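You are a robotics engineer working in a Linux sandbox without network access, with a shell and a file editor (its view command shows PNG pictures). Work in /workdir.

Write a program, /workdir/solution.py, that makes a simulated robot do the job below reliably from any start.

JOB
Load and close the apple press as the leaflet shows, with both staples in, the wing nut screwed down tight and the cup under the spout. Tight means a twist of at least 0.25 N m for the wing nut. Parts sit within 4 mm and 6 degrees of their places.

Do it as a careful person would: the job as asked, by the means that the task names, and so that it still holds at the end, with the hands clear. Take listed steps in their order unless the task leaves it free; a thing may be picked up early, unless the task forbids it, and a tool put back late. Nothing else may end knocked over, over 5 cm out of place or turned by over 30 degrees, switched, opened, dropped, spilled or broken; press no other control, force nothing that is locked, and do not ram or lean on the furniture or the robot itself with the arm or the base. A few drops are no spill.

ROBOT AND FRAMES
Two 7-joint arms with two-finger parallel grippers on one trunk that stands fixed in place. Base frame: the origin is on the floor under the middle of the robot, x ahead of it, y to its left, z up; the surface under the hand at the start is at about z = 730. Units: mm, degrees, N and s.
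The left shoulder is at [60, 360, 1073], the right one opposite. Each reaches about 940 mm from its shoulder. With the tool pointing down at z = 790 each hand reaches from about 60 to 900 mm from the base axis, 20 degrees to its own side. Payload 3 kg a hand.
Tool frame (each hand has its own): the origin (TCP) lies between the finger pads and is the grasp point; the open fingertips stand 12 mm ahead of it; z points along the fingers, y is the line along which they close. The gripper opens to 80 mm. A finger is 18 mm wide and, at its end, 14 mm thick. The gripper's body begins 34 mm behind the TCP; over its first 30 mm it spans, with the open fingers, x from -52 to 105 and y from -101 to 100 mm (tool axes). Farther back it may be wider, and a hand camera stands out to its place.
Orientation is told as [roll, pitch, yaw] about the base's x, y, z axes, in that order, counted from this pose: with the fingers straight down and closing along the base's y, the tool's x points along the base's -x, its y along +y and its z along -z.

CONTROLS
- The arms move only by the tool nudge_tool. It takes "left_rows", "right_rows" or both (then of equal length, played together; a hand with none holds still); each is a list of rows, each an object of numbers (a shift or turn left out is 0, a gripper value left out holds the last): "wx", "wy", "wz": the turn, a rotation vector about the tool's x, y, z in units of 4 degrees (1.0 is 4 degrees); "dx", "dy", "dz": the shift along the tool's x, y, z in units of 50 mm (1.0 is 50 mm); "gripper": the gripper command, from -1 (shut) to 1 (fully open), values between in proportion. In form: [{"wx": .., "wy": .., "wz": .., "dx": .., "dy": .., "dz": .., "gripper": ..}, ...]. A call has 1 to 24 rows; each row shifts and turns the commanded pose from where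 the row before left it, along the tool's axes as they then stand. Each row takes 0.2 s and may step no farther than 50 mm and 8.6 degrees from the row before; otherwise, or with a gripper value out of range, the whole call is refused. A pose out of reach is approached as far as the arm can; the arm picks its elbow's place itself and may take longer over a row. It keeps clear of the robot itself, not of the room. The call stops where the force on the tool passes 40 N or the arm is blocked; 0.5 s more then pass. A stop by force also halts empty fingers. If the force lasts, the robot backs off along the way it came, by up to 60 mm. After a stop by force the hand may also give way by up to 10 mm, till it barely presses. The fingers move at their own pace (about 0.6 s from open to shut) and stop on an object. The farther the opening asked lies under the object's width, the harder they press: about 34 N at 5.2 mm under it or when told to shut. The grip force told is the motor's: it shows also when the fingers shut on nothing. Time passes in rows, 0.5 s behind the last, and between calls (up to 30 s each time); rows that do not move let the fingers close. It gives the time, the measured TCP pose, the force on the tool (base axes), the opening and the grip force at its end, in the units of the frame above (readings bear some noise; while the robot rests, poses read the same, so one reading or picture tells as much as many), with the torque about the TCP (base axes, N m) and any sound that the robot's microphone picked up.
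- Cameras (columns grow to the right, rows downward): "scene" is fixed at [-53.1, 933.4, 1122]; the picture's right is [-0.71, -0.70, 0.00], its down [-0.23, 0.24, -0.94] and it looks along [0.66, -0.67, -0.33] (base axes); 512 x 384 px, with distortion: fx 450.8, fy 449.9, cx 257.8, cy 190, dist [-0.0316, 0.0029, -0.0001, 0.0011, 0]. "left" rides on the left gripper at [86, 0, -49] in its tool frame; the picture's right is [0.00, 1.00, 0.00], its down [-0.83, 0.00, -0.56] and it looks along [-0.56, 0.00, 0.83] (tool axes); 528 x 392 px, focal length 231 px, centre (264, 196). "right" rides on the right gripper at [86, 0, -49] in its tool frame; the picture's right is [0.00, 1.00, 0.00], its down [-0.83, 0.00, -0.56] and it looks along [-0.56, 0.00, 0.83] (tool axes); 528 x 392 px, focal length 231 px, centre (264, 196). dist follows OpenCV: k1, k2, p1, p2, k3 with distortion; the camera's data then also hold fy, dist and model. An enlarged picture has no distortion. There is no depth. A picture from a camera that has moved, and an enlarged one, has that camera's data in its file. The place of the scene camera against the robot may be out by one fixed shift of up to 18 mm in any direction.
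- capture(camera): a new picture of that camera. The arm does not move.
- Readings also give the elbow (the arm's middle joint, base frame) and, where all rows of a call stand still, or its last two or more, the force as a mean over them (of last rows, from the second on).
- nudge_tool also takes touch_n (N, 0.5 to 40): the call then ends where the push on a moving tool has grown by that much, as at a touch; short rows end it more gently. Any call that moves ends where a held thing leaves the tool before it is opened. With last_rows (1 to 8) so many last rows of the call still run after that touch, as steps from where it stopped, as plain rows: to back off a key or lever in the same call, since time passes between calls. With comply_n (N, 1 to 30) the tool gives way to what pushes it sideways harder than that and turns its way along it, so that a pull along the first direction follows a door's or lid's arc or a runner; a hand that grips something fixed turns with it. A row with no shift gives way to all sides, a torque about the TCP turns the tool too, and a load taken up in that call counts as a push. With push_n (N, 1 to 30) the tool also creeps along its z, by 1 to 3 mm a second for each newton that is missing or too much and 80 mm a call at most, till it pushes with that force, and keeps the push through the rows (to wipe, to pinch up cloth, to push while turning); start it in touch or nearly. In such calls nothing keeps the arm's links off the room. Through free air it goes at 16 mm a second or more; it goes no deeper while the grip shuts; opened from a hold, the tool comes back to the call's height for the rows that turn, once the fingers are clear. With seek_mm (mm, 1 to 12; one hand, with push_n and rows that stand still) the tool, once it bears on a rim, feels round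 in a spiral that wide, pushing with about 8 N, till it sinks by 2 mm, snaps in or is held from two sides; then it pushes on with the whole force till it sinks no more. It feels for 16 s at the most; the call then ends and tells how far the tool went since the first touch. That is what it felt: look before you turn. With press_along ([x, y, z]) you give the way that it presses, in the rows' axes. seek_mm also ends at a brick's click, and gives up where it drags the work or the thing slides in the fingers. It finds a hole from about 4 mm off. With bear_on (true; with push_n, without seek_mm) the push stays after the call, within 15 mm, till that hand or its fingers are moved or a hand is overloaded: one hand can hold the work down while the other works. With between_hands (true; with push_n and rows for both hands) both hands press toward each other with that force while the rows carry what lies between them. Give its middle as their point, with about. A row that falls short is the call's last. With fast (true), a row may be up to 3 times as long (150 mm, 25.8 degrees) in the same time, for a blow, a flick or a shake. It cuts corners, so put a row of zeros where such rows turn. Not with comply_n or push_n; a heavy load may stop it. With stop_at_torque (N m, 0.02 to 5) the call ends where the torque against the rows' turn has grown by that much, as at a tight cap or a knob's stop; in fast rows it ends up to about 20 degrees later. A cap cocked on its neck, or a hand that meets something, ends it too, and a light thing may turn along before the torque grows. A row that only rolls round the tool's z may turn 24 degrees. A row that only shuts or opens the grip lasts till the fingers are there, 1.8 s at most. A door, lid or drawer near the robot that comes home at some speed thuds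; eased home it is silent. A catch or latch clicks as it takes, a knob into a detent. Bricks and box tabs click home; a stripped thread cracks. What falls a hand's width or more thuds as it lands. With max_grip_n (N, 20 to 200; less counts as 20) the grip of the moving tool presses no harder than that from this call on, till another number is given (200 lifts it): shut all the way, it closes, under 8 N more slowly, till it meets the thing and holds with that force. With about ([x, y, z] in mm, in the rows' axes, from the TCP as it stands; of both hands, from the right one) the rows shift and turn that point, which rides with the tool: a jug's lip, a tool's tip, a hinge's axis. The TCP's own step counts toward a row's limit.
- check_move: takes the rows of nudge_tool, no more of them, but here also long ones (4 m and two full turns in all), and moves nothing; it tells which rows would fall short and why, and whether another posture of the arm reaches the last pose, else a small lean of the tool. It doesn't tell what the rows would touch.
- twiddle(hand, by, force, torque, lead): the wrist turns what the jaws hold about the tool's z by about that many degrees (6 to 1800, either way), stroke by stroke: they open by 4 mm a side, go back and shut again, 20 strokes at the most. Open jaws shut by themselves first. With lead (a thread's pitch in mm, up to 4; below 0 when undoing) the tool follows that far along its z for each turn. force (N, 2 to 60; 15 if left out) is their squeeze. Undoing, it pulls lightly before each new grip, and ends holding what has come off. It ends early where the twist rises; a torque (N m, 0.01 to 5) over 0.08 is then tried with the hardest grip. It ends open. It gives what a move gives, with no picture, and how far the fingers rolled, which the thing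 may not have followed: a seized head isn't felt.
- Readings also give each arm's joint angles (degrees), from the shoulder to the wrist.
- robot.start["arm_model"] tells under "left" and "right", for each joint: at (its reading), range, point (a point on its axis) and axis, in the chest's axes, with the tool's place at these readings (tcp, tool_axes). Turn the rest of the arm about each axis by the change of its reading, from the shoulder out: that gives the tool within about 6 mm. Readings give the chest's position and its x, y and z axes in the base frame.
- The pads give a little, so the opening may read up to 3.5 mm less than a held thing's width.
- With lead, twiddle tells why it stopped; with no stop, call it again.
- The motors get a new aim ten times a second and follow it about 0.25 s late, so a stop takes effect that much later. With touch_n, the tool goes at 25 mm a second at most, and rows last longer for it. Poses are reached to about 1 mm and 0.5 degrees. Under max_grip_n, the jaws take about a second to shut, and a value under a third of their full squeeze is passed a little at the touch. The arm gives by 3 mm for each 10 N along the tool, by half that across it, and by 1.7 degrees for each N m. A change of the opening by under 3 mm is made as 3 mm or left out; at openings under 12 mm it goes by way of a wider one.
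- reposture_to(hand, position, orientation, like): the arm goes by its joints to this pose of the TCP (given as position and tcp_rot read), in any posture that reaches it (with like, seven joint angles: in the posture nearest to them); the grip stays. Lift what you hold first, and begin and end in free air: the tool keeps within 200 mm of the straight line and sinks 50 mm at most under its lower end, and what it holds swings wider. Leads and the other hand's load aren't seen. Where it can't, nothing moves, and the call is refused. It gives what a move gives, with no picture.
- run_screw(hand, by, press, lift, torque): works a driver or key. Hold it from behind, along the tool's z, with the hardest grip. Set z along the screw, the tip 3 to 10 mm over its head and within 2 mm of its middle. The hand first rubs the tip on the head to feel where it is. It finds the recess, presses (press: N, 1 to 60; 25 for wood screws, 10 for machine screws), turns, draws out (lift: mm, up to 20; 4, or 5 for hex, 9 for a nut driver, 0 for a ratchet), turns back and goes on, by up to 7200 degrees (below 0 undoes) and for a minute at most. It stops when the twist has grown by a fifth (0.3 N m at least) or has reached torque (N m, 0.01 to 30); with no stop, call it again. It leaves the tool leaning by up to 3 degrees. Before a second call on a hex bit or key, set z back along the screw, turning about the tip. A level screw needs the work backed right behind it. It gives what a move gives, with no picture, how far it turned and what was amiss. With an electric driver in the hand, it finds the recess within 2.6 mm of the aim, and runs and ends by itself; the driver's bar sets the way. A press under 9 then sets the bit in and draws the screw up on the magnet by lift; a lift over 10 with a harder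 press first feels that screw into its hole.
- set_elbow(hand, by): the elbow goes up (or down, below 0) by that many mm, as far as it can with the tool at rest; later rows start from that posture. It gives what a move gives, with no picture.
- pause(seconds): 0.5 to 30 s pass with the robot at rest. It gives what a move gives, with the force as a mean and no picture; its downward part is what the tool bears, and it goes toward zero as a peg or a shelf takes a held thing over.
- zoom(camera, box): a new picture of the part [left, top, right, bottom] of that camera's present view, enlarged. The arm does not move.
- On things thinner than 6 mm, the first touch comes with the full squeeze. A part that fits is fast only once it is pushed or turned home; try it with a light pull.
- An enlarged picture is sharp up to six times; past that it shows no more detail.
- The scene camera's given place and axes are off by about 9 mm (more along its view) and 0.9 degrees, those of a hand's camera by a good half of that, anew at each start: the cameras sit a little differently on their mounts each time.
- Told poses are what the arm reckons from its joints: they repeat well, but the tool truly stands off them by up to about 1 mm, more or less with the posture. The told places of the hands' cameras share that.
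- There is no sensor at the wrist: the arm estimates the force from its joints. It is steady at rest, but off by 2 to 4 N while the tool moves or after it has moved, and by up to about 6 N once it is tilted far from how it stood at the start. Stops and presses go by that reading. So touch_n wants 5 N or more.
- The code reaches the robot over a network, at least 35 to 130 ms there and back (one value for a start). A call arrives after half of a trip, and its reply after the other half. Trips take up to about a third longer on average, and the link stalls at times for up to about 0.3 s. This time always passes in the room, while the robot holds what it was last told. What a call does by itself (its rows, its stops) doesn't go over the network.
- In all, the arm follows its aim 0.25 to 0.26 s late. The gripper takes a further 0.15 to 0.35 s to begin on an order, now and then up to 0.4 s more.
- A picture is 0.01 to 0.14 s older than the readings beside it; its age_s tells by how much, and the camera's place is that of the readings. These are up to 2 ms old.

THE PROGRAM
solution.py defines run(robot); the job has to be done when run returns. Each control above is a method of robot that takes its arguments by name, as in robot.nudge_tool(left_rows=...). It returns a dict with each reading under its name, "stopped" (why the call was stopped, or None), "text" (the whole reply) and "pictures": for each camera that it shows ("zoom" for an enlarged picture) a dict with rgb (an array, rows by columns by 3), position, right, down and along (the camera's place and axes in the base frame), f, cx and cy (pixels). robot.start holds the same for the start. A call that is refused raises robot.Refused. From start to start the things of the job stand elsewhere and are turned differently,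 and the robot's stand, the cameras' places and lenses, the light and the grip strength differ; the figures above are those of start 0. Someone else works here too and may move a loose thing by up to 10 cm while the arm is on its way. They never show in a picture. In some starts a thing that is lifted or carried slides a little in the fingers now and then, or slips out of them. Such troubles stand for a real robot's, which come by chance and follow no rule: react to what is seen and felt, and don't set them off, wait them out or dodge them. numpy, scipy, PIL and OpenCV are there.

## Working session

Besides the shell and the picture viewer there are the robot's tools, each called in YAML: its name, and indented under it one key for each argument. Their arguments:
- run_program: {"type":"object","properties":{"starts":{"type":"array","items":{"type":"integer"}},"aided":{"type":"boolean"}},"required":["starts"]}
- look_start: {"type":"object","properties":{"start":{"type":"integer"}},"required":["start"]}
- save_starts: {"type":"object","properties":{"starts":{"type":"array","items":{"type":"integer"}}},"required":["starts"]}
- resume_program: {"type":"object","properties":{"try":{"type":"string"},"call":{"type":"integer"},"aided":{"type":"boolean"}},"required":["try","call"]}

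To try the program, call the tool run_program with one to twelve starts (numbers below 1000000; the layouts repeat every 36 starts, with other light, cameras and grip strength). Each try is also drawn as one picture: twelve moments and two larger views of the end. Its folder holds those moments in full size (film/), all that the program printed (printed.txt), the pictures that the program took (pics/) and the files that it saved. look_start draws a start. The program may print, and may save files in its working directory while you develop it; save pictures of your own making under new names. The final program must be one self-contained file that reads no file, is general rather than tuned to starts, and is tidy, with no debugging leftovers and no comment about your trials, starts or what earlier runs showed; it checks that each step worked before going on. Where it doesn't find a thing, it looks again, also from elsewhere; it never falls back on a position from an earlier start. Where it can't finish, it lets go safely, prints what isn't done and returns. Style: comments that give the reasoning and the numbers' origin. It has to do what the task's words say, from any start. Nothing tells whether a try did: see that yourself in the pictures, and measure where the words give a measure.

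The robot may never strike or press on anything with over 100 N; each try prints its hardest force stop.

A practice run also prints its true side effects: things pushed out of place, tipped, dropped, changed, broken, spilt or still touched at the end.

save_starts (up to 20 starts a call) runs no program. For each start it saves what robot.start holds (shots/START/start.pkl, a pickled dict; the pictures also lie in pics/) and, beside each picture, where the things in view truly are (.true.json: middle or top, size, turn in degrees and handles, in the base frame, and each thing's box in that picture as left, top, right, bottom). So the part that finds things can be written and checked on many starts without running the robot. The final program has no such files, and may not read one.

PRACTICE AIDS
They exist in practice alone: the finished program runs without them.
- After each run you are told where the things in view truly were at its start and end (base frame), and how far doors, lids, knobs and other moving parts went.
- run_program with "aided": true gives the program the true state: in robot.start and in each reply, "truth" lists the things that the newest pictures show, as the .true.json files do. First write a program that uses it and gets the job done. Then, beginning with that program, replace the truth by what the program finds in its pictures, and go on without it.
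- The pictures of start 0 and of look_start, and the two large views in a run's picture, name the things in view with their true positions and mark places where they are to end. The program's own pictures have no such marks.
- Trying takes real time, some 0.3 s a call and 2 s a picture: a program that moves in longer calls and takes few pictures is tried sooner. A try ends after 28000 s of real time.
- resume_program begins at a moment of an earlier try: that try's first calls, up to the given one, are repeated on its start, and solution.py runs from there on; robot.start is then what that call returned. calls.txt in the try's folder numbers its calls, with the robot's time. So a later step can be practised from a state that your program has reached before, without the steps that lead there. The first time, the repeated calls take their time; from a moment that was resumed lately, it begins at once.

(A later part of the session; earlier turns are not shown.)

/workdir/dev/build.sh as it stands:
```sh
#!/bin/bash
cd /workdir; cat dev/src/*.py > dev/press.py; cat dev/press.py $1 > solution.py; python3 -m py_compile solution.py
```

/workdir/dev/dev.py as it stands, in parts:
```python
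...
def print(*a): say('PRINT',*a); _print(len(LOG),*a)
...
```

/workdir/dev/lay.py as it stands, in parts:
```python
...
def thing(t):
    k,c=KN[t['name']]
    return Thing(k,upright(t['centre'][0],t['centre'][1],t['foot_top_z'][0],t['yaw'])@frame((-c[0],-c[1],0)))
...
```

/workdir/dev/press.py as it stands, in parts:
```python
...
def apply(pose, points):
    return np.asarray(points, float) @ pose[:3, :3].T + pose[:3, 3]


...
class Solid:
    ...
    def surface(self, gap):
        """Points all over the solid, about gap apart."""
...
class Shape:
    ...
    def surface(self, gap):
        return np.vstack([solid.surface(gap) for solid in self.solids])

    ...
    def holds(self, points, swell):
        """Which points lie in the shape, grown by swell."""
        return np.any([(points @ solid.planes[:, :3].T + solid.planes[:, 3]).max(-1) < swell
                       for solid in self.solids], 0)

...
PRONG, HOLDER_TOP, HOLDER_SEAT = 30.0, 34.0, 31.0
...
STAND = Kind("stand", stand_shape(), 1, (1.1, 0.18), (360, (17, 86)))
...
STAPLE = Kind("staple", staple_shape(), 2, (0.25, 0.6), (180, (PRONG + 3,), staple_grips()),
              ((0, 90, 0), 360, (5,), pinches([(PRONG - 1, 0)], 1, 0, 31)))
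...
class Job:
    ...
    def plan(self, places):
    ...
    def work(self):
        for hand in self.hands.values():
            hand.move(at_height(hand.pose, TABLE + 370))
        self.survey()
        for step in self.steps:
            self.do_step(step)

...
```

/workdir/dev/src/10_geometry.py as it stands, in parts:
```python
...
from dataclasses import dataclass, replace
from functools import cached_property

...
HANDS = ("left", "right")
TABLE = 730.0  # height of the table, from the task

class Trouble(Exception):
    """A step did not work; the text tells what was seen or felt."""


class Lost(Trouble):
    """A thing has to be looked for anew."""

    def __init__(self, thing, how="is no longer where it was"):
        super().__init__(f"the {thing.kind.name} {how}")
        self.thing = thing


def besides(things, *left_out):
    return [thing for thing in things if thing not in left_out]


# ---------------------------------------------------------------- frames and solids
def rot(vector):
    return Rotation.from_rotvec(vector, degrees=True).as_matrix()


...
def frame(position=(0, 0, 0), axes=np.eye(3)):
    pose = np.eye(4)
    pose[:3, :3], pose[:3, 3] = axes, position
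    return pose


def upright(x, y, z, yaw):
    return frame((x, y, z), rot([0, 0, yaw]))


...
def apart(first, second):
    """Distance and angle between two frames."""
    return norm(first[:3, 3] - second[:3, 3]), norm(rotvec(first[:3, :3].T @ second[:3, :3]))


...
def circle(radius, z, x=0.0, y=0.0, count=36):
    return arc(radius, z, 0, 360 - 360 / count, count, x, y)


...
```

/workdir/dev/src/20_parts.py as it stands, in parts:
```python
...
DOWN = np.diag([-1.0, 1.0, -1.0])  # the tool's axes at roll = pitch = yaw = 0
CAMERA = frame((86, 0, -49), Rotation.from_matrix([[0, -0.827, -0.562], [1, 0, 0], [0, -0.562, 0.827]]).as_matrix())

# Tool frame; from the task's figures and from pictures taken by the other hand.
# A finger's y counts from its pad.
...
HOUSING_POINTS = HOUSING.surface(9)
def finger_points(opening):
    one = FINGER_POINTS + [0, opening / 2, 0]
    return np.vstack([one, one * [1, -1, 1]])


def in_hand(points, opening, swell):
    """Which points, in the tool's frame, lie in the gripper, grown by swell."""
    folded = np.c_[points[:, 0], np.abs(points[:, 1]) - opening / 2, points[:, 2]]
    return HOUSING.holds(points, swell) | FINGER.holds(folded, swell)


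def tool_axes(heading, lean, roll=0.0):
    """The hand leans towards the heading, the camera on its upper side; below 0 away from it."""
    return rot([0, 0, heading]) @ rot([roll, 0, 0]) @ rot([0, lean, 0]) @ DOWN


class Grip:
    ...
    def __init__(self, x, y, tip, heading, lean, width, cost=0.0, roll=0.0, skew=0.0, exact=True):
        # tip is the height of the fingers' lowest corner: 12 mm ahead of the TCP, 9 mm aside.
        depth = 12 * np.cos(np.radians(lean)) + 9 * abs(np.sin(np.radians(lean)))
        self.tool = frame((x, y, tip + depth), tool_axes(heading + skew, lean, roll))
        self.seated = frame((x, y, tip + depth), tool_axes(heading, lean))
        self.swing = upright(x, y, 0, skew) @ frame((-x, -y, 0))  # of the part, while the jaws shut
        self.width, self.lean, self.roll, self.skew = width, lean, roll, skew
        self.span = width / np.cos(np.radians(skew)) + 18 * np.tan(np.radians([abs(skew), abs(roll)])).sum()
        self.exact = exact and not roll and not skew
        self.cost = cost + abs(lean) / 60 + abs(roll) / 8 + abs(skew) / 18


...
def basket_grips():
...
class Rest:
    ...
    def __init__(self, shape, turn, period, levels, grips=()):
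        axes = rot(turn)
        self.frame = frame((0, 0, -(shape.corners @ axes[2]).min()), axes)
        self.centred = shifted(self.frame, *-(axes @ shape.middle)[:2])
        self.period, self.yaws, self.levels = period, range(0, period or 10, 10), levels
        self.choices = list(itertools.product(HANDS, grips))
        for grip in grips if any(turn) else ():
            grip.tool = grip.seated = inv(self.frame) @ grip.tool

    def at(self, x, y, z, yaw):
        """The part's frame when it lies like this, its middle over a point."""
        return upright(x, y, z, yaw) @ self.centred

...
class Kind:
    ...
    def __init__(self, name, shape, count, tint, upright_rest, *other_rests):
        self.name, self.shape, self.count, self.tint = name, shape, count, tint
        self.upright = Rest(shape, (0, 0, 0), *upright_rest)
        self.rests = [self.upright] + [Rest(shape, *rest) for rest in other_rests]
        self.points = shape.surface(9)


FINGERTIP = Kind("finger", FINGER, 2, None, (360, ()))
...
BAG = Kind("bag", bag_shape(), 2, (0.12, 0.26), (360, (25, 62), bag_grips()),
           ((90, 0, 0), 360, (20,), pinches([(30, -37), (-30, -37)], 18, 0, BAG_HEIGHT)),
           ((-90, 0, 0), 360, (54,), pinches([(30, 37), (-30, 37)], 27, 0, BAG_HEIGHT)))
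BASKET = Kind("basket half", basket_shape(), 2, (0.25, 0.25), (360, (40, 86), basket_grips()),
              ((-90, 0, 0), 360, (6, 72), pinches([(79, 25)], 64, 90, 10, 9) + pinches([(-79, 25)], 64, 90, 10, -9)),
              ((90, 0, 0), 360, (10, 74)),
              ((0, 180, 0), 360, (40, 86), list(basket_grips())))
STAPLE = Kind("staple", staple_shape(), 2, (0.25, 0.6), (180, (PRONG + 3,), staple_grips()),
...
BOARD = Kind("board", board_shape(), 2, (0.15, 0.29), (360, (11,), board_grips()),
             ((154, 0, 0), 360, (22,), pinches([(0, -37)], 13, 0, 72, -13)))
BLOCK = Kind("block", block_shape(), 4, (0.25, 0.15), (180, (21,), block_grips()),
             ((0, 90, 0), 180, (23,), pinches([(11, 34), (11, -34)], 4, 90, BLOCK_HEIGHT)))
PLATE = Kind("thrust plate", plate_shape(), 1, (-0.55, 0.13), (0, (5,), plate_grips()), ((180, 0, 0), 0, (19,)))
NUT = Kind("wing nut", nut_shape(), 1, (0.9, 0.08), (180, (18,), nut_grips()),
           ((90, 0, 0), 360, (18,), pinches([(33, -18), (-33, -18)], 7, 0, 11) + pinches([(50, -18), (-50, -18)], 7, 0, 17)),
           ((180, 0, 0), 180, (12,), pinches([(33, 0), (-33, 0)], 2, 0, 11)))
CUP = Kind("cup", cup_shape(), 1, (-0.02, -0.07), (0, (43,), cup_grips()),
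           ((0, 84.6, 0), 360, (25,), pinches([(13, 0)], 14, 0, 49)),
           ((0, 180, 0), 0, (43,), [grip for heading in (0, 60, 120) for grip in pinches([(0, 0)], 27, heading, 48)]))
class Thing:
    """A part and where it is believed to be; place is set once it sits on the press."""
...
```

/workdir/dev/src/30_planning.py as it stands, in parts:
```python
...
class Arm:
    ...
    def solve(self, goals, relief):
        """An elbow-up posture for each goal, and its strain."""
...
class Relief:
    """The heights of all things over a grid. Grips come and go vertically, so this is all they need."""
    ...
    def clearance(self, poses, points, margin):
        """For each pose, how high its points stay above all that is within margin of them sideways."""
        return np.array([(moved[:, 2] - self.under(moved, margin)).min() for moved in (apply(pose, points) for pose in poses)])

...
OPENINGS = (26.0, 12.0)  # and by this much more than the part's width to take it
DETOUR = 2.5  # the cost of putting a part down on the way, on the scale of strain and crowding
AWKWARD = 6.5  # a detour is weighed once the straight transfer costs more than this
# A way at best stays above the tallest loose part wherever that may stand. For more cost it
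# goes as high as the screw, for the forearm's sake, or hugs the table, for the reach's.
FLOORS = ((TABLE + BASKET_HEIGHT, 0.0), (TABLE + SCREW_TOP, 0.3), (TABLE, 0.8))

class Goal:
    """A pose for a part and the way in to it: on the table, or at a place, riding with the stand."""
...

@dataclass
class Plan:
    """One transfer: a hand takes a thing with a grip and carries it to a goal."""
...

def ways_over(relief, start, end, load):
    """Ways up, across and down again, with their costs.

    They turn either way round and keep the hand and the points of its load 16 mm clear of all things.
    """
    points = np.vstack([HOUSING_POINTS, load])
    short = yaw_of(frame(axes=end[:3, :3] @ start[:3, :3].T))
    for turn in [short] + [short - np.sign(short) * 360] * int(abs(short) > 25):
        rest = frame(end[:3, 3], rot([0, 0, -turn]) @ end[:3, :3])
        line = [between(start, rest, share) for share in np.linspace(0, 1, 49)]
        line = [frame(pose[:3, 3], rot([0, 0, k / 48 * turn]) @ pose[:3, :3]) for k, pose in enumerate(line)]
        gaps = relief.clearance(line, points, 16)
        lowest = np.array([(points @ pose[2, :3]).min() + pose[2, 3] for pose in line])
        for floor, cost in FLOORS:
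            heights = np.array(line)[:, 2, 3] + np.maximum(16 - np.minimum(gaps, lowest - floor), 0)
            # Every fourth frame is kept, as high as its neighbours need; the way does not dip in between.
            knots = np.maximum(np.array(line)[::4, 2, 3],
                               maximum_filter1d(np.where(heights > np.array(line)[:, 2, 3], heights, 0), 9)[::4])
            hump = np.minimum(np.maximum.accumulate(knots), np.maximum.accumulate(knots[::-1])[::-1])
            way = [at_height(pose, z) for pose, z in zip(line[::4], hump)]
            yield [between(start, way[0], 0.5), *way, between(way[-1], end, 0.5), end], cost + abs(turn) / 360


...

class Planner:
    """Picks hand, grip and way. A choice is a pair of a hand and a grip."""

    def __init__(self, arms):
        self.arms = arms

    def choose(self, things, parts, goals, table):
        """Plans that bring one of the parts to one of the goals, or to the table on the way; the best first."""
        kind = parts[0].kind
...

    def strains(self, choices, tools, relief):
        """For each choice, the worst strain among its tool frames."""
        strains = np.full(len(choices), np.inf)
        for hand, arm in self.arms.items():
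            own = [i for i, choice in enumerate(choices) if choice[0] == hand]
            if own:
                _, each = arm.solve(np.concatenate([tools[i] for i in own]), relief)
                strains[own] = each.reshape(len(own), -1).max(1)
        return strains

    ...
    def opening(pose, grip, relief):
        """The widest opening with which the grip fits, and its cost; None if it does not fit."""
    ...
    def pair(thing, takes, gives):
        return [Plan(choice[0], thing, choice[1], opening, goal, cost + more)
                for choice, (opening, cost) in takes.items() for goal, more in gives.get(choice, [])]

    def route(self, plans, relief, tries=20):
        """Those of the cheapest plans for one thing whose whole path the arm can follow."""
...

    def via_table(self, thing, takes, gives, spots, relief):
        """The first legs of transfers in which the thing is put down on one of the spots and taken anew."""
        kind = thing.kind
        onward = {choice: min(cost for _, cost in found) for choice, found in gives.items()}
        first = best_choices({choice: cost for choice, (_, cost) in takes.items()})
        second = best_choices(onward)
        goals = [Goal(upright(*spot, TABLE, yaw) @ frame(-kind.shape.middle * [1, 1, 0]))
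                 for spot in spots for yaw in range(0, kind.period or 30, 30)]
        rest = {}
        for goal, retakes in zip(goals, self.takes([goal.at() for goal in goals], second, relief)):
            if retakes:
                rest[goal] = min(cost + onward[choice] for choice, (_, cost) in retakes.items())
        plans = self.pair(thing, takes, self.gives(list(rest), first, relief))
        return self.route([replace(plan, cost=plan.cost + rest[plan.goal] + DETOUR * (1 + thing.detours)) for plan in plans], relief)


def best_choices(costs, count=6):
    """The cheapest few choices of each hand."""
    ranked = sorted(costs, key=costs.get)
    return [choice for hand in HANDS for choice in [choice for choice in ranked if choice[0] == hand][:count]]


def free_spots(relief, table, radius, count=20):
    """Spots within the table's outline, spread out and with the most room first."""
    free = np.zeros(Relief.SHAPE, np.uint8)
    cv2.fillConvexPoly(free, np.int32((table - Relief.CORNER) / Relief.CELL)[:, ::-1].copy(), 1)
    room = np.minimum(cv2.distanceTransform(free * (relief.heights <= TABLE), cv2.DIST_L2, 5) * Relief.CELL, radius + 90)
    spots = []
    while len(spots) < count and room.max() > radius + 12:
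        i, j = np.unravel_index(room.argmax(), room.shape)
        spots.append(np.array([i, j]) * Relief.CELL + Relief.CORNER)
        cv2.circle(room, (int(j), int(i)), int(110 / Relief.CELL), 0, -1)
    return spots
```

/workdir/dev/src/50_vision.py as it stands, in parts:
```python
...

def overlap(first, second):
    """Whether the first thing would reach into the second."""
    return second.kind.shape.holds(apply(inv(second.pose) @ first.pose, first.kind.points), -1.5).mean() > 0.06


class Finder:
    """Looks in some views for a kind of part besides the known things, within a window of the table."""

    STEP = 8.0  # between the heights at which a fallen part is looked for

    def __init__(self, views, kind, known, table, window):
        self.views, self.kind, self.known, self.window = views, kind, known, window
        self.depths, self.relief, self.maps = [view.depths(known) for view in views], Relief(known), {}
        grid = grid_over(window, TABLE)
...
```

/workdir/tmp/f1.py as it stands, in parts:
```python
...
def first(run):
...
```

View /workdir/start0/pics/000_scene.png

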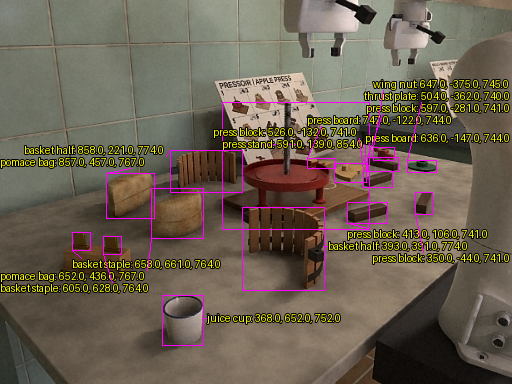

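```bash
cd /workdir; ls runs/019_start39 | head; cat runs/019_start41/printed.txt; head -60 runs/019_start41/dev.txt; diff <(sed -n '/^class Planner/,$p' dev/src_v1/30_planning.py) <(sed -n '/^class Planner/,$p' dev/src/30_planning.py)
```

```text
calls.txt
dev.txt
film
film.png
log.pkl
pics
printed.txt
solution.py
283 Looking again: the stand is no longer where it was.
355 Looking again: the stand is no longer where it was.
426 high board
483 Looking again: the block slipped out of the fingers.
629 Looking again: the thrust plate slipped out of the fingers.
927 Looking again: the cup slipped out of the fingers.
1009 Looking again: the cup is not to be seen.
1088 Looking again: the cup is not to be seen.
1167 Looking again: the cup is not to be seen.
1246 Looking again: the cup is not to be seen.
1325 Looking again: the cup is not to be seen.
1404 Looking again: the cup is not to be seen.
1483 Looking again: the cup is not to be seen.
1562 Looking again: the cup is not to be seen.
1641 Looking again: the cup is not to be seen.
1720 Looking again: the cup is not to be seen.
1799 Giving up: the cup did not get into its place.
1802 Not done: cup not in place.
43 survey 10 missing [] 59
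43 == bag left lean 15 roll 0.0 skew 0 cost 1.9 place [838.0, 521.0, 767.0] grip [-26.0, 42.0, 60.0] t 73.9
48      loc bag 0.91 178 by [-1.1, -1.7, 0.0] 0.5 err [-1.3, -0.2, 0.0] -0.2 tilt 0.0/0
48      loc bag 0.74 56 by [-0.8, -0.3, 0.0] 0.3 err [-0.2, 0.6, 0.0] 0.4 tilt 0.0/0
51      loc bag 0.82 238 by [-0.9, -0.9, 0.0] 0.1 err [-2.2, -1.1, 0.0] -0.2 tilt 0.0/0
54      held bag 0.79 201 by [-0.3, -0.3, -0.6] 0.7 err [-2.2, -0.2, 0.3] -0.3 tilt 0.9/0
58      held bag 0.84 202 by [-0.5, -0.2, -0.6] 0.5 err [-0.4, -1.0, -0.6] 0.1 tilt 0.5/0
58      press [0.94, 102.0] by [0.5, -0.4] 0.1 err [-0.7, -0.5, -0.3] 0.4 tilt 0.0/0
60      held bag 0.86 202 by [0.1, 0.2, 0.2] 0.5 err [-0.7, -0.8, 0.2] -0.2 tilt 0.6/0
60      press [0.96, 197.0] by [0.0, 0.3] 0.0 err [-0.7, -0.2, -0.3] 0.4 tilt 0.0/0
65       stopped: stopped in row 9 (left hand): the force on the tool changed by as much as was asked; the commanded p
65      lower True [0.3, -0.3, -0.1] w 55.4 F [-1.1, 1.8, -3.6]
70      press [0.89, 622.0] by [-0.6, -0.0] 0.0 err [-1.3, -0.3, -0.3] 0.4 tilt 0.0/0
70      loc bag 0.85 391 by [0.0, 0.5, -0.0] 0.2 err [-1.4, -0.4, -0.0] 0.2 tilt 0.0/0
70      misfit 0.29
70 == bag left lean 35 roll 0.0 skew 0 cost 2.6 place [825.0, 706.0, 767.0] grip [26.0, 42.0, 62.0] t 135.4
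76      loc bag 0.77 168 by [-0.3, -2.1, 0.0] 0.2 err [-0.5, -1.5, 0.0] 0.7 tilt 0.0/0
79      loc bag 0.89 223 by [0.4, 0.6, 0.0] 0.1 err [-0.1, -0.9, 0.0] 0.6 tilt 0.0/0
85      held bag 0.92 193 by [0.6, 1.6, -1.1] 1.1 err [-0.5, -1.5, -0.0] -0.1 tilt 1.0/0
89      held bag 0.93 190 by [0.6, 0.2, 0.9] 0.5 err [0.7, -0.7, -0.1] 0.3 tilt 0.5/1
89      press [0.86, 106.0] by [0.5, -0.5] 0.0 err [-0.9, -0.7, -0.3] 0.4 tilt 0.0/0
91      held bag 0.92 190 by [-0.1, -0.2, 0.0] 1.0 err [0.4, -0.4, 0.5] -0.0 tilt 1.0/2
91      press [0.92, 116.0] by [-0.1, -0.0] 0.1 err [-0.8, -0.7, -0.3] 0.5 tilt 0.0/0
96       stopped: stopped in row 8 (left hand): the force on the tool changed by as much as was asked; the commanded p
96      lower True [0.5, -0.0, 0.6] w 55.1 F [-0.8, 0.5, -4.6]
101      press [0.81, 595.0] by [-0.2, 0.3] 0.1 err [-1.1, -0.5, -0.3] 0.4 tilt 0.0/0
101      loc bag 0.87 366 by [-0.6, 0.3, 0.0] 0.4 err [-0.4, -0.9, -0.0] -0.1 tilt 0.0/0
101      misfit 0.13
101 == basket half left lean 45 roll 0.0 skew 0 cost 3.5 place [638.0, 587.0, 774.0] grip [42.0, 67.0, 86.0] t 173.8
107      loc basket half 0.83 305 by [0.9, 1.7, 0.0] 0.0 err [-1.0, 0.4, -0.1] -0.0 tilt 0.0/0
110      loc basket half 0.85 227 by [-0.4, -0.1, -0.0] 0.4 err [-1.4, 0.3, -0.1] 0.3 tilt 0.0/0
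115      held basket half 0.86 191 by [-1.7, -0.8, -0.2] 1.5 err [-0.3, -0.0, 0.5] 0.3 tilt 0.9/1
118      held basket half 0.83 190 by [-0.0, -0.2, -0.1] 0.3 err [-0.1, -0.2, -0.0] -0.6 tilt 0.3/0
118      press [0.79, 217.0] by [0.3, 0.4] 0.1 err [-0.9, -0.0, -0.3] 0.3 tilt 0.0/0
120      held basket half 0.81 173 by [0.0, 0.2, 0.1] 0.1 err [-0.2, 0.3, 0.1] -0.5 tilt 0.0/0
120      press [0.87, 248.0] by [-0.3, 0.5] 0.0 err [-1.2, 0.5, -0.3] 0.3 tilt 0.0/0
124       stopped: stopped in row 4 (left hand): the force on the tool changed by as much as was asked; the commanded p
124      lower True [0.1, -0.6, 7.4] w 9.4 F [-0.2, 2.2, 0.8]
129      press [0.87, 577.0] by [-0.5, -0.3] 0.0 err [-1.7, 0.2, -0.3] 0.3 tilt 0.0/0
129      loc basket half 0.82 458 by [-0.8, -0.9, -0.0] 0.6 err [-0.3, 0.1, -0.1] -0.2 tilt 0.0/0
129      misfit 0.22
129 == basket half left lean 45 roll 0.0 skew 0 cost 4.2 place [338.0, 666.0, 774.0] grip [22.0, 76.0, 86.0] t 206.8
135      loc basket half 0.81 421 by [0.9, 0.3, -0.0] 0.1 err [-1.1, -0.3, -0.1] 0.7 tilt 0.0/0
138      loc basket half 0.81 344 by [-0.3, 0.2, -0.0] 0.0 err [-1.4, -0.1, -0.1] 0.7 tilt 0.0/0
141      held basket half 0.84 287 by [-0.5, -0.8, -0.2] 1.4 err [-0.6, -0.6, 0.0] 0.3 tilt 0.1/0
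145      held basket half 0.83 304 by [0.9, 1.3, -2.9] 4.0 err [-1.6, -0.2, 0.3] -0.2 tilt 4.1/4
145      press [0.7, 153.0] by [0.6, -0.7] 0.0 err [-1.1, -0.5, -0.3] 0.2 tilt 0.0/0
147      held basket half 0.77 267 by [-0.2, 0.3, 0.0] 0.2 err [-1.6, -0.0, -0.6] 0.3 tilt 0.1/0
147      press [0.82, 131.0] by [-0.6, 0.7] 0.0 err [-1.6, 0.2, -0.3] 0.3 tilt 0.0/0
152       stopped: stopped in row 5 (left hand): the force on the tool changed by as much as was asked; the commanded p
152      lower True [-0.2, 0.7, 4.5] w 9.0 F [-0.5, 3.0, -0.3]
157      press [0.82, 432.0] by [-0.6, -0.2] 0.1 err [-2.3, -0.0, -0.3] 0.2 tilt 0.0/0
157      loc basket half 0.77 599 by [-1.5, 0.8, -0.0] 0.1 err [-2.3, -0.5, -0.1] 0.2 tilt 0.0/0
157      misfit 0.44
157 == staple left lean 0 roll 0.0 skew 0 cost 0.1 place [576.0, 764.0, 764.0] grip [2.0, 0.0, 53.0] t 242.1
163      loc staple 0.74 96 by [0.9, -0.6, 0.0] 0.1 err [-0.6, -1.2, 0.0] -0.3 tilt 0.0/0
163      loc staple 0.7 99 by [0.8, -1.0, 0.0] 0.1 err [-0.9, -1.3, 0.0] -0.3 tilt 0.0/0
166      loc staple 0.74 140 by [0.2, 0.2, 0.0] 0.5 err [-0.4, -0.9, 0.0] 0.1 tilt 0.0/0
172      held staple 0.85 130 by [0.3, -0.5, -0.5] 0.7 err [-0.7, -1.1, -0.3] -0.4 tilt 0.4/0
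175      held staple 0.8 130 by [-0.1, -0.2, -0.0] 0.4 err [-0.4, -1.1, -0.1] -0.2 tilt 0.5/0
```

```bash
cd /workdir; export OMP_NUM_THREADS=1 OPENBLAS_NUM_THREADS=1
python3 - <<'E'
import re
p='dev/src/50_vision.py'; s=open(p).read()
old=s[s.index('def overlap(first, second):'):s.index('class Finder:')]
new='''def overlap(first, second):
    """Whether the first thing would reach into the second. Parts do sink into the stand, and prongs into holes."""
    points = first.kind.points[first.kind.points[:, 2] > PRONG] if first.kind is STAPLE else first.kind.points
    return second.kind is not STAND and second.kind.shape.holds(apply(inv(second.pose) @ first.pose, points), -1.5).mean() > 0.06


'''
open(p,'w').write(s.replace(old,new))
E
./dev/build.sh
(timeout 550 python3 tmp/f1.py 018_start40 018_start41 018_start42 018_start43 019_start39 019_start47 > tmp/f1a.txt 2>&1 &) ; timeout 550 python3 tmp/f1.py 018_start44 018_start45 018_start47 018_start48 019_start41 019_start43 > tmp/f1b.txt 2>&1; sleep 20; cat tmp/f1a.txt tmp/f1b.txt; grep -h "lower" -B12 runs/019*/dev.txt | grep -E "==|lower" | awk '/==/{k=$3} /lower/{for(i=1;i<=NF;i++) if($i=="w") print k,$(i+1)}' | sort | tr '\n' ';'
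```

```text
018_start40 28 stand 0.91(0.69)/0.76(0.52) plate 1.12(0.83)/1.12(0.83) nut 1.01(0.75)/0.99(0.74) board 1.06(0.70)/0.88(0.53) leaflet 1.09(0.72)/1.09(0.72) holder 1.11(0.76)/1.11(0.76) half 1.04(0.72)/0.97(0.68) bag 1.07(0.77)/1.07(0.77) block 0.97(0.78)/0.97(0.78) cup 0.82(0.69)/0.26(0.19) staple 0.88(0.57)/0.46(0.14)
018_start41 27 stand 0.98(0.76)/0.76(0.52) plate 1.16(0.86)/1.16(0.86) nut 1.07(0.79)/1.07(0.79) board 1.06(0.70)/0.94(0.59) leaflet 1.07(0.69)/1.07(0.69) holder 1.02(0.69)/1.02(0.69) half 0.96(0.65)/0.96(0.65) bag 1.08(0.76)/1.08(0.76) block 1.01(0.88)/1.01(0.87) cup 0.86(0.75)/0.86(0.75) staple 0.84(0.54)/0.51(0.22)
018_start42 28 stand 0.95(0.74)/0.75(0.54) plate 1.11(0.84)/1.11(0.84) nut 1.05(0.78)/1.05(0.78) board 1.14(0.79)/1.12(0.77) leaflet 1.17(0.79)/1.17(0.79) holder 1.17(0.83)/1.17(0.83) half 1.07(0.74)/0.96(0.66) bag 1.14(0.83)/1.14(0.83) block 1.05(0.81)/1.05(0.81) cup 0.88(0.72)/0.88(0.71) staple 0.91(0.61)/0.55(0.24)
018_start43 27 stand 0.95(0.71)/0.75(0.50) plate 1.15(0.85)/1.15(0.85) nut 1.06(0.78)/1.06(0.78) board 1.11(0.76)/1.06(0.70) leaflet 1.12(0.74)/1.12(0.74) holder 1.12(0.77)/1.12(0.77) half 1.04(0.73)/0.92(0.62) bag 1.09(0.77)/1.09(0.77) block 1.00(0.86)/1.00(0.86) cup 0.78(0.70)/0.26(0.12) staple 0.84(0.51)/0.55(0.20)
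019_start39 27 stand 0.90(0.70)/0.69(0.49) plate 1.10(0.84)/1.10(0.84) nut 1.07(0.80)/0.60(0.43) board 1.05(0.69)/1.03(0.68) leaflet 1.18(0.81)/1.18(0.81) holder 1.07(0.72)/1.07(0.72) half 1.01(0.68)/0.91(0.63) bag 1.14(0.83)/1.07(0.75) block 1.05(0.82)/1.05(0.82) cup 0.86(0.70)/0.86(0.70) staple 0.90(0.59)/0.53(0.21)
019_start47 28 stand 0.97(0.73)/0.77(0.52) plate 1.07(0.80)/1.07(0.80) nut 0.99(0.74)/0.99(0.74) board 1.11(0.77)/1.00(0.65) leaflet 1.14(0.77)/0.50(0.19) holder 1.18(0.83)/1.18(0.83) half 0.91(0.60)/0.91(0.60) BAD[([-0.7, 12.7, -0.1], 0, 0)] bag 1.11(0.79)/1.10(0.78) block 0.93(0.78)/0.93(0.78) cup 0.91(0.70)/0.91(0.70) staple 0.88(0.57)/0.55(0.23)
018_start44 28 stand 0.93(0.69)/0.70(0.47) plate 1.09(0.81)/1.09(0.81) nut 0.98(0.72)/0.98(0.72) board 1.03(0.67)/0.99(0.63) leaflet 1.14(0.76)/1.14(0.76) holder 1.10(0.76)/1.10(0.76) half 1.02(0.70)/0.93(0.62) bag 1.10(0.82)/1.10(0.77) block 0.99(0.82)/0.99(0.81) cup 0.81(0.64)/0.81(0.64) staple 0.87(0.56)/0.55(0.24)
018_start45 27 stand 0.92(0.69)/0.72(0.48) plate 1.15(0.86)/1.15(0.86) nut 1.06(0.79)/1.06(0.79) board 1.11(0.76)/1.02(0.66) leaflet 1.16(0.78)/1.16(0.78) holder 1.09(0.75)/1.09(0.75) half 1.00(0.68)/0.89(0.62) bag 1.12(0.80)/1.09(0.77) block 0.95(0.82)/0.95(0.82) cup 0.82(0.67)/0.82(0.66) staple 0.80(0.49)/0.49(0.19)
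018_start47 28 stand 0.95(0.71)/0.76(0.51) plate 1.06(0.78)/1.06(0.78) nut 0.99(0.73)/0.99(0.73) board 1.10(0.75)/1.01(0.65) leaflet 1.13(0.76)/0.48(0.17) holder 1.17(0.83)/1.17(0.83) half 0.90(0.58)/0.90(0.58) BAD[([-0.1, 13.1, -0.1], 0, 0)] bag 1.09(0.77)/1.09(0.77) block 0.94(0.79)/0.94(0.79) cup 0.87(0.67)/0.87(0.67) staple 0.86(0.53)/0.55(0.23)
018_start48 28 stand 0.97(0.76)/0.78(0.55) plate 1.09(0.79)/1.09(0.79) nut 1.05(0.77)/1.05(0.77) board 1.07(0.72)/1.07(0.71) leaflet 1.17(0.79)/1.17(0.79) holder 1.17(0.83)/1.17(0.83) half 0.98(0.68)/0.98(0.68) BAD[([-3.5, 12.1, -0.1], 0, 0)] bag 1.17(0.84)/1.10(0.79) block 1.06(0.87)/1.06(0.86) cup 0.92(0.74)/0.92(0.74) staple 0.92(0.62)/0.58(0.27)
019_start41 27 stand 0.98(0.76)/0.76(0.52) plate 1.13(0.83)/1.13(0.83) nut 1.05(0.77)/0.70(0.51) board 1.05(0.69)/0.96(0.61) leaflet 1.10(0.72)/1.10(0.72) holder 1.05(0.71)/1.05(0.71) half 0.99(0.68)/0.99(0.68) bag 1.10(0.78)/1.10(0.78) block 1.01(0.86)/1.01(0.86) cup 0.84(0.74)/0.83(0.74) staple 0.89(0.60)/0.52(0.23)
019_start43 28 stand 0.95(0.71)/0.74(0.50) plate 1.14(0.85)/1.14(0.85) nut 1.07(0.79)/1.07(0.79) board 1.11(0.76)/1.05(0.70) leaflet 1.14(0.77)/1.14(0.77) holder 1.10(0.75)/1.10(0.75) half 1.02(0.71)/0.91(0.66) bag 1.11(0.79)/1.07(0.75) block 0.98(0.83)/0.98(0.83) cup 0.75(0.67)/0.26(0.09) staple 0.83(0.50)/0.57(0.23)
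bag 55.1;bag 55.1;bag 55.1;bag 55.4;bag 55.4;bag 55.4;bag 55.7;bag 55.7;bag 55.9;basket 8.9;basket 9.0;basket 9.2;basket 9.2;basket 9.2;basket 9.4;basket 9.5;basket 9.5;block 24.1;block 24.1;block 24.1;block 24.1;block 24.1;block 24.1;block 24.1;board 24.1;board 39.2;board 39.2;board 39.6;board 39.6;board 39.6;board 39.6;board 39.6;cup 52.2;staple 21.2;staple 21.3;staple 21.5;staple 21.6;staple 21.8;staple 21.9;staple 22.0;thrust 33.1;thrust 33.7;wing 33.3;wing 36.0;wing 36.0;
```

```bash
cd /workdir; sed -n '/^def overlap/,$p' dev/src_v1/50_vision.py
```

```text
def overlap(first, second):
    """Whether two things would reach into each other."""
    return second.kind.shape.holds(apply(inv(second.pose) @ first.pose, first.kind.points), 0.5).mean() > 0.06


def find(views, kind, known, table):
    """The things of this kind that the views show besides the known ones, the surest first."""
    ranked = []
    for score, pose in guesses(views, kind, known, table):
        guess = Thing(kind, pose)
        search(views, Body([guess], level(5 + kind.shape.radius / 15, 6 if kind.period else 0)), known)
        # A basket half also matches well when it is turned by one stave.
        for turn in (0, STAVE_PITCH, -STAVE_PITCH) if kind is BASKET else (0,):
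            thing = Thing(kind, guess.pose @ upright(0, 0, 0, turn))
            refine(views, [Body([thing], level(4, 4 if kind.period else 0))], known)
            share, count = support(views, thing, known)
            ranked.append((share * count / (count + 15) + 0.4 * score, thing))
    found = []
    for score, thing in sorted(ranked, key=lambda pair: -pair[0]):
        if score > 0.87 and not any(overlap(thing, other) for other in known + found):
            found.append(thing)
    return found
```

```bash
cd /workdir; export OMP_NUM_THREADS=1 OPENBLAS_NUM_THREADS=1
python3 - <<'E'
p='dev/src/50_vision.py'; s=open(p).read()
old=s[s.index('def overlap(first, second):'):s.index('class Finder:')]
new='''def overlap(first, second):
    """Whether the first thing would reach into the second. Parts do sink into the stand, and prongs into holes."""
    core = first.kind.core[first.kind.core[:, 2] > PRONG] if first.kind is STAPLE else first.kind.core
    inside = second.kind.shape.holds(apply(inv(second.pose) @ first.pose, core), 0.0)
    return second.kind is not STAND and inside.mean() > 0.06


'''
open(p,'w').write(s.replace(old,new))
p='dev/src/20_parts.py'; s=open(p).read()
s=s.replace('''        self.points = shape.surface(9)
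''','''        self.points = shape.surface(9)
        self.core = np.vstack([0.6 * solid.surface(9) + 0.4 * solid.middle for solid in shape.solids])
''')
open(p,'w').write(s)
E
./dev/build.sh
(timeout 550 python3 tmp/f1.py 018_start40 018_start41 018_start42 018_start43 019_start39 019_start47 > tmp/f1a.txt 2>&1 &) ; timeout 550 python3 tmp/f1.py 018_start44 018_start45 018_start47 018_start48 019_start41 019_start43 > tmp/f1b.txt 2>&1; sleep 10; cat tmp/f1a.txt tmp/f1b.txt | sed 's/([0-9.]*)//g'
```

```text
018_start40 29 stand 0.91/0.76 plate 1.12/- nut 1.01/- board 1.06/0.71 leaflet 1.09/0.41 holder 1.11/0.71 half 0.97/0.33 bag 1.07/- block 0.91/- cup 0.85/0.26 staple 0.88/0.46
018_start41 27 stand 0.98/0.76 plate 1.16/- nut 1.07/- board 1.06/0.65 leaflet 1.07/- holder 1.02/0.65 half 0.96/- bag 1.03/- block 0.94/0.49 cup 0.86/0.24 staple 0.84/0.51
018_start42 29 stand 0.95/0.75 plate 1.11/- nut 1.05/- board 1.12/0.67 leaflet 1.17/- holder 1.17/0.55 half 0.96/- bag 1.14/- block 0.93/- cup 0.88/0.34 staple 0.91/0.55
018_start43 28 stand 0.95/0.75 plate 1.15/- nut 1.06/- board 1.06/0.70 leaflet 1.12/- holder 1.12/0.72 half 0.91/- bag 1.09/- block 0.81/- cup 0.78/0.26 staple 0.84/0.55
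019_start39 28 stand 0.90/0.69 plate 1.10/- nut 1.07/0.24 board 1.05/0.64 leaflet 1.18/- holder 1.07/0.63 half 0.91/- bag 1.07/- block 0.88/0.36 cup 0.86/0.26 staple 0.90/0.53
019_start47 27 stand 0.97/0.77 plate 1.07/- nut 0.99/- board 1.00/0.67 leaflet 1.14/0.50 holder 1.18/0.60 half 0.87/- bag 1.10/- block 0.88/- cup 0.91/0.26 staple 0.88/0.55
018_start44 29 stand 0.93/0.70 plate 1.09/- nut 0.98/- board 1.03/0.70 leaflet 1.14/- holder 1.10/0.59 half 0.90/- bag 1.10/- block 0.93/- cup 0.83/0.31 staple 0.87/0.55
018_start45 28 stand 0.92/0.72 plate 1.15/- nut 1.06/0.22 board 1.02/0.67 leaflet 1.16/- holder 1.09/0.55 half 0.89/- bag 1.09/- block 0.87/- cup 0.82/0.18 staple 0.80/0.49
018_start47 30 stand 0.95/0.76 plate 1.06/- nut 0.99/0.27 board 1.01/0.65 leaflet 1.13/0.48 holder 1.17/0.61 half 0.88/- bag 1.09/- block 0.86/- cup 0.87/0.24 staple 0.86/0.55
018_start48 28 stand 0.97/0.78 plate 1.09/- nut 1.05/- board 1.07/0.70 leaflet 1.17/- holder 1.17/0.59 half 0.95/- bag 1.10/- block 0.95/- cup 0.92/0.35 staple 0.92/0.58
019_start41 28 stand 0.98/0.76 plate 1.13/- nut 1.05/- board 1.05/0.66 leaflet 1.10/- holder 1.05/0.65 half 0.99/- bag 1.04/- block 0.91/- cup 0.84/0.22 staple 0.89/0.52
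019_start43 26 stand 0.95/0.74 plate 1.14/- nut 1.07/- board 1.05/0.70 leaflet 1.14/- holder 1.10/0.71 half 0.91/- bag 1.07/- block 0.83/- cup 0.75/0.26 staple 0.83/0.57
```

```bash
cd /workdir; export OMP_NUM_THREADS=1 OPENBLAS_NUM_THREADS=1
python3 - <<'E'
p='dev/src/30_planning.py'; s=open(p).read()

# ---- goals
old=s[s.index('@dataclass\nclass Plan:'):s.index('def ways_over')]
new='''class Meeting(Goal):
    """A pose in the air at which the other hand takes a part over, to carry it onward to a goal or the table."""

    def __init__(self, pose, giving, hand, grip, onward):
        super().__init__(pose)
        self.hand, self.grip, self.onward = hand, grip, onward
        self.back = -WAIT * (pose @ giving.seated)[:3, 2]

    def above(self):
        return self.at(*self.back / 2)

    def outside(self):
        return self.at(*self.back)


'''+old
s=s.replace(old,new)
s=s.replace('''FLOORS = ((TABLE''','''FLOORS = ((TABLE''')
s=s.replace('''AWKWARD = 6.5  # a detour is weighed once the straight transfer costs more than this
''','''AWKWARD = 6.5  # a detour is weighed once the straight transfer costs more than this
MEETING_POINTS = ((490, -60, TABLE + 180), (490, -30, TABLE + 280), (490, 0, TABLE + 380))  # both arms reach here
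WAIT = 220.0  # the hands wait this far back from where they meet
''')

old=s[s.index('class Planner:'):s.index('    def strains(self, choices')]
new='''def backed(tool, distance):
    return tool @ frame((0, 0, -distance))


def hands_clash(first, first_width, second, second_width, margin):
    """Whether two hands on one part come within margin of each other, also while one opens and backs away."""
    near = HOUSING_POINTS[HOUSING_POINTS[:, 2] > -130]
    for still, still_width, moving, width in ((first, first_width, second, second_width),
                                              (second, second_width, first, first_width)):
        for back, extra in ((0, 0), (0, OPENINGS[1]), (12, OPENINGS[1]), (30, OPENINGS[1]), (60, OPENINGS[1])):
            points = apply(inv(still) @ backed(moving, back), np.vstack([near, finger_points(width + extra)]))
            if in_hand(points, still_width, margin).any():
                return True
    return False


@cache
def go_together(giving, taking):
    return not hands_clash(giving.seated, giving.width, taking.seated, taking.width, 5.0)


class Planner:
    """Picks hand, grip and way. A choice is a pair of a hand and a grip."""

    def __init__(self, arms):
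        self.arms = arms

    def choose(self, things, parts, goals, table):
        """Plans that bring one of the parts to one of the goals, or a stage towards it."""
        kind, everything = parts[0].kind, Relief(things)
        direct = self.gives(goals, kind.upright.choices, Relief(besides(things, *parts)))
        plans, stages = [], []
        for part in parts:
            relief = Relief(besides(things, part))
            takes = {(hand, grip): take for (hand, grip), take in self.takes([part.pose], part.rest.choices, everything)[0].items()
                     if not grip.skew or relief.clearance([part.pose @ grip.swing], kind.points, 4)[0] > -1}
            gives = direct if part.rest is kind.upright else self.meetings(part, direct, relief)
            plans += self.route(self.pair(part, takes, gives), relief)
            stages.append((part, takes, gives, relief, table))
        if min((plan.cost for plan in plans), default=np.inf) > AWKWARD:
            plans += [plan for stage in stages for plan in self.via_table(*stage)]
        return plans

'''
s=s.replace(old,new)

old=s[s.index('    def via_table('):s.index('def best_choices')]
new='''    def via_table(self, thing, takes, gives, relief, table):
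        """The first legs of transfers in which the thing is put down on a free spot and taken anew."""
        if thing.rest is STAPLE.upright:
            return []
        onward = {choice: min(cost for _, cost in found) for choice, found in gives.items()}
        first = best_choices({choice: cost for choice, (_, cost) in takes.items()})
        goals, later = table_goals(thing.kind, thing.rest, relief, table), {}
        for goal, retakes in zip(goals, self.takes([goal.at() for goal in goals], best_choices(onward), relief)):
            if retakes:
                later[goal] = DETOUR * (1 + thing.detours) + min(cost + onward[choice] for choice, (_, cost) in retakes.items())
        plans = self.pair(thing, takes, self.gives(list(later), first, relief))
        return self.route([replace(plan, cost=plan.cost + later[plan.goal]) for plan in plans], relief)

    def free_spot(self, hand, grip, thing, relief, table):
        """A goal on the table for a thing that is held already."""
        found = self.gives(table_goals(thing.kind, grip.rest, relief, table), [(hand, grip)], relief).get((hand, grip))
        if not found:
            raise Trouble(f"there is no room to put the {thing.kind.name} down", thing)
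        return min(found, key=lambda option: option[1] + sum(apart(option[0].at(), thing.pose) / np.array([300, 120])))[0]

    def meetings(self, part, direct, relief):
        """Like gives, for a part that has tipped over.

        One hand cannot right it so near the table. So it hands the part over in the air, and
        the other takes it with a grip for the upright part: at best one that reaches a goal directly.
        """
        alone = Thing(part.kind, upright(0, 0, TABLE + 200, 0))
        onward, own = {}, Relief([alone])
        for hand, grip in part.kind.upright.choices:
            if grip.exact and ((hand, grip) in direct or part.kind is not STAPLE) and self.opening(alone.pose, grip, own):
                goal, cost = min(direct.get((hand, grip), [(None, DETOUR + 3)]), key=lambda option: option[1])
                onward[hand, grip] = goal, grip.cost + cost
        ranked, options = sorted(onward, key=lambda choice: onward[choice][1]), []
        for hand, grip in part.rest.choices:
            for taker in itertools.islice((other for other in ranked if other[0] != hand and go_together(grip, other[1])), 3):
                goal, cost = onward[taker]
                options += [((hand, grip), Meeting(pose, grip, *taker, goal), cost + (pose[2, 3] - TABLE) / 250)
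                            for pose in meeting_poses(**{hand: grip.seated, taker[0]: taker[1].seated})]
        costs = np.array([cost for _, _, cost in options])
        for choices in ([choice for choice, _, _ in options], [(meeting.hand, meeting.grip) for _, meeting, _ in options]):
            tools = [meeting.at() @ grip.seated for (_, meeting, _), (_, grip) in zip(options, choices)]
            costs += self.strains(choices, [[tool, backed(tool, WAIT)] for tool in tools], relief)
        found = {}
        for index in np.argsort(costs)[:np.isfinite(costs).sum()]:
            choice, meeting, _ = options[index]
            tools = (backed(meeting.at() @ grip.seated, back) for grip in (choice[1], meeting.grip) for back in (0, WAIT / 2))
            if len(found.get(choice, [])) < 2 and relief.clearance(tools, HOUSING_POINTS, 16).min() > 25:
                found.setdefault(choice, []).append((meeting, costs[index]))
        return found

    def viewpoints(self, point, relief, count=4):
        """A hand, and frames from which its camera sees the point from sides that differ."""
        tools = [frame(point, tool_axes(heading, lean)) @ frame(-CAMERA[:3, 3] - distance * SIGHT)
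                 for heading, lean, distance in itertools.product(range(-180, 180, 30), (0, -18, 25), (250, 340))]
        tools = np.array(tools)[relief.clearance(tools, np.vstack([HOUSING_POINTS, finger_points(80)]), 16) > 40]
        sights, tours = tools[:, :3, :3] @ SIGHT, []
        for hand, arm in self.arms.items():
            costs = arm.solve(tools, relief)[1] + norm(tools[:, :3, 3] - point, axis=1) / 100
            chosen, total = [], 0.0
            while len(chosen) < count and np.isfinite(costs).any():
                chosen.append(costs.argmin())
                total += costs.min()
                costs = costs + 8 * np.exp(-(norm(sights - sights[chosen[-1]], axis=1) / 0.45) ** 2)
            tours.append((total if chosen else np.inf, hand, sorted(chosen)))
        _, hand, chosen = min(tours)
        return hand, tools[chosen]


def meeting_poses(left, right):
    """Poses for a part at which two hands, given in its frame, come from their own sides."""
    across = Rotation.align_vectors([[0, 1, 0]], [right[:3, 2] - left[:3, 2]])[0].as_matrix()
    for spin, point in itertools.product(range(0, 360, 30), MEETING_POINTS):
        axes = rot([0, spin, 0]) @ across
        if axes[2] @ left[:3, 2] < 0.1:
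            yield frame(point, axes) @ frame(-(left[:3, 3] + right[:3, 3]) / 2)


'''
s=s.replace(old,new)

old=s[s.index('def free_spots('):]
new='''def table_goals(kind, rest, relief, table, count=20):
    """Goals all ways round on spots within the table's outline, spread out and with the most room."""
    free, radius = np.zeros(Relief.SHAPE, np.uint8), kind.shape.radius
    cv2.fillConvexPoly(free, np.int32((table - Relief.CORNER) / Relief.CELL)[:, ::-1].copy(), 1)
    room = np.minimum(cv2.distanceTransform(free * (relief.heights <= TABLE), cv2.DIST_L2, 5) * Relief.CELL, radius + 90)
    spots = []
    while len(spots) < count and room.max() > radius + 12:
        i, j = np.unravel_index(room.argmax(), room.shape)
        spots.append(np.array([i, j]) * Relief.CELL + Relief.CORNER)
        cv2.circle(room, (int(j), int(i)), int(110 / Relief.CELL), 0, -1)
    return [Goal(rest.at(*spot, TABLE, yaw)) for spot in spots for yaw in range(0, rest.period or 30, 30)]
'''
s=s.replace(old,new)
open(p,'w').write(s)

p='dev/src/10_geometry.py'; s=open(p).read()
s=s.replace("from functools import cached_property","from functools import cache, cached_property")
old=s[s.index('class Trouble'):s.index('def besides')]
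new='''class Trouble(Exception):
    """A step did not work. The text tells what was seen or felt; thing is what to take another look at."""

    def __init__(self, text, thing=None):
        super().__init__(text)
        self.thing = thing


class Lost(Trouble):
    """A thing has to be looked for anew."""

    def __init__(self, thing, how="is no longer where it was"):
        super().__init__(f"the {thing.kind.name} {how}", thing)


'''
s=s.replace(old,new)
open(p,'w').write(s)

p='dev/src/20_parts.py'; s=open(p).read()
s=s.replace('''# Tool frame; from the task's figures''','''SIGHT = rot([0, -24, 0])[:, 2]  # the middle of what the camera sees past the fingers

# Tool frame; from the task's figures''').replace('''.as_matrix())

SIGHT''','''.as_matrix())
SIGHT''')
s=s.replace('''        self.choices = list(itertools.product(HANDS, grips))
        for grip in grips if any(turn) else ():
            grip.tool = grip.seated = inv(self.frame) @ grip.tool
''','''        self.choices = list(itertools.product(HANDS, grips := list(grips)))
        for grip in grips:
            grip.rest = self
            if any(turn):
                grip.tool = grip.seated = inv(self.frame) @ grip.tool
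''')
s=s.replace('''        self.width, self.lean, self.roll, self.skew = width, lean, roll, skew
''','''        self.width, self.lean, self.roll, self.skew, self.rest = width, lean, roll, skew, None
''')
s=s.replace("((0, 180, 0), 360, (40, 86), list(basket_grips())))","((0, 180, 0), 360, (40, 86), [grip for grip in basket_grips() if grip.cost < 1.1 and abs(grip.lean) < 50]))")
open(p,'w').write(s)
E
./dev/build.sh
cat > tmp/p2.py <<'E'
import sys,time; sys.path.insert(0,'/workdir/dev'); sys.path.insert(0,'/workdir/tmp')
from p1 import *
for kind in (BAG,BASKET,STAPLE,BOARD,BLOCK,PLATE,NUT,CUP):
    for r,rest in enumerate(kind.rests[1:],1):
        t0=time.time()
        gs=list({g:0 for h,g in rest.choices}); ups=[g for h,g in kind.upright.choices if h=='left' and g.exact]
        n=[sum(go_together(g,u) for u in ups) for g in gs]
        print(kind.name,r,len(gs),len(ups),n,round(time.time()-t0))
E
python3 tmp/p2.py
```

```text
bag 1 16 42 [7, 0, 12, 9, 0, 7, 0, 0, 0, 7, 0, 0, 7, 0, 13, 9] 2
bag 2 16 42 [7, 1, 14, 13, 0, 13, 0, 0, 0, 14, 0, 0, 7, 0, 13, 13] 2
basket half 1 16 180 [175, 180, 168, 149, 153, 130, 173, 179, 175, 180, 168, 148, 155, 133, 173, 179] 38
basket half 2 0 180 [] 0
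basket half 3 36 180 [180, 180, 180, 180, 180, 180, 180, 180, 180, 180, 180, 180, 180, 180, 180, 180, 180, 180, 180, 180, 180, 180, 180, 180, 180, 180, 180, 180, 180, 180, 180, 180, 180, 180, 180, 180] 90
staple 1 8 38 [8, 13, 12, 5, 1, 0, 3, 11] 1
board 1 8 48 [11, 12, 13, 13, 11, 12, 13, 13] 2
block 1 16 60 [6, 0, 16, 18, 10, 18, 0, 0, 10, 18, 0, 0, 6, 0, 16, 18] 3
thrust plate 1 0 48 [] 0
wing nut 1 32 20 [0, 0, 0, 6, 0, 0, 0, 0, 0, 0, 0, 0, 0, 0, 0, 6, 0, 0, 6, 10, 0, 6, 0, 0, 0, 6, 0, 0, 0, 0, 6, 10] 2
wing nut 2 16 20 [8, 8, 4, 4, 8, 4, 8, 6, 8, 4, 8, 6, 8, 8, 4, 4] 2
cup 1 8 240 [13, 49, 4, 0, 0, 0, 32, 70] 5
cup 2 24 240 [166, 192, 192, 202, 166, 192, 192, 202, 166, 192, 192, 202, 166, 192, 192, 202, 166, 192, 192, 202, 166, 192, 192, 202] 66
```

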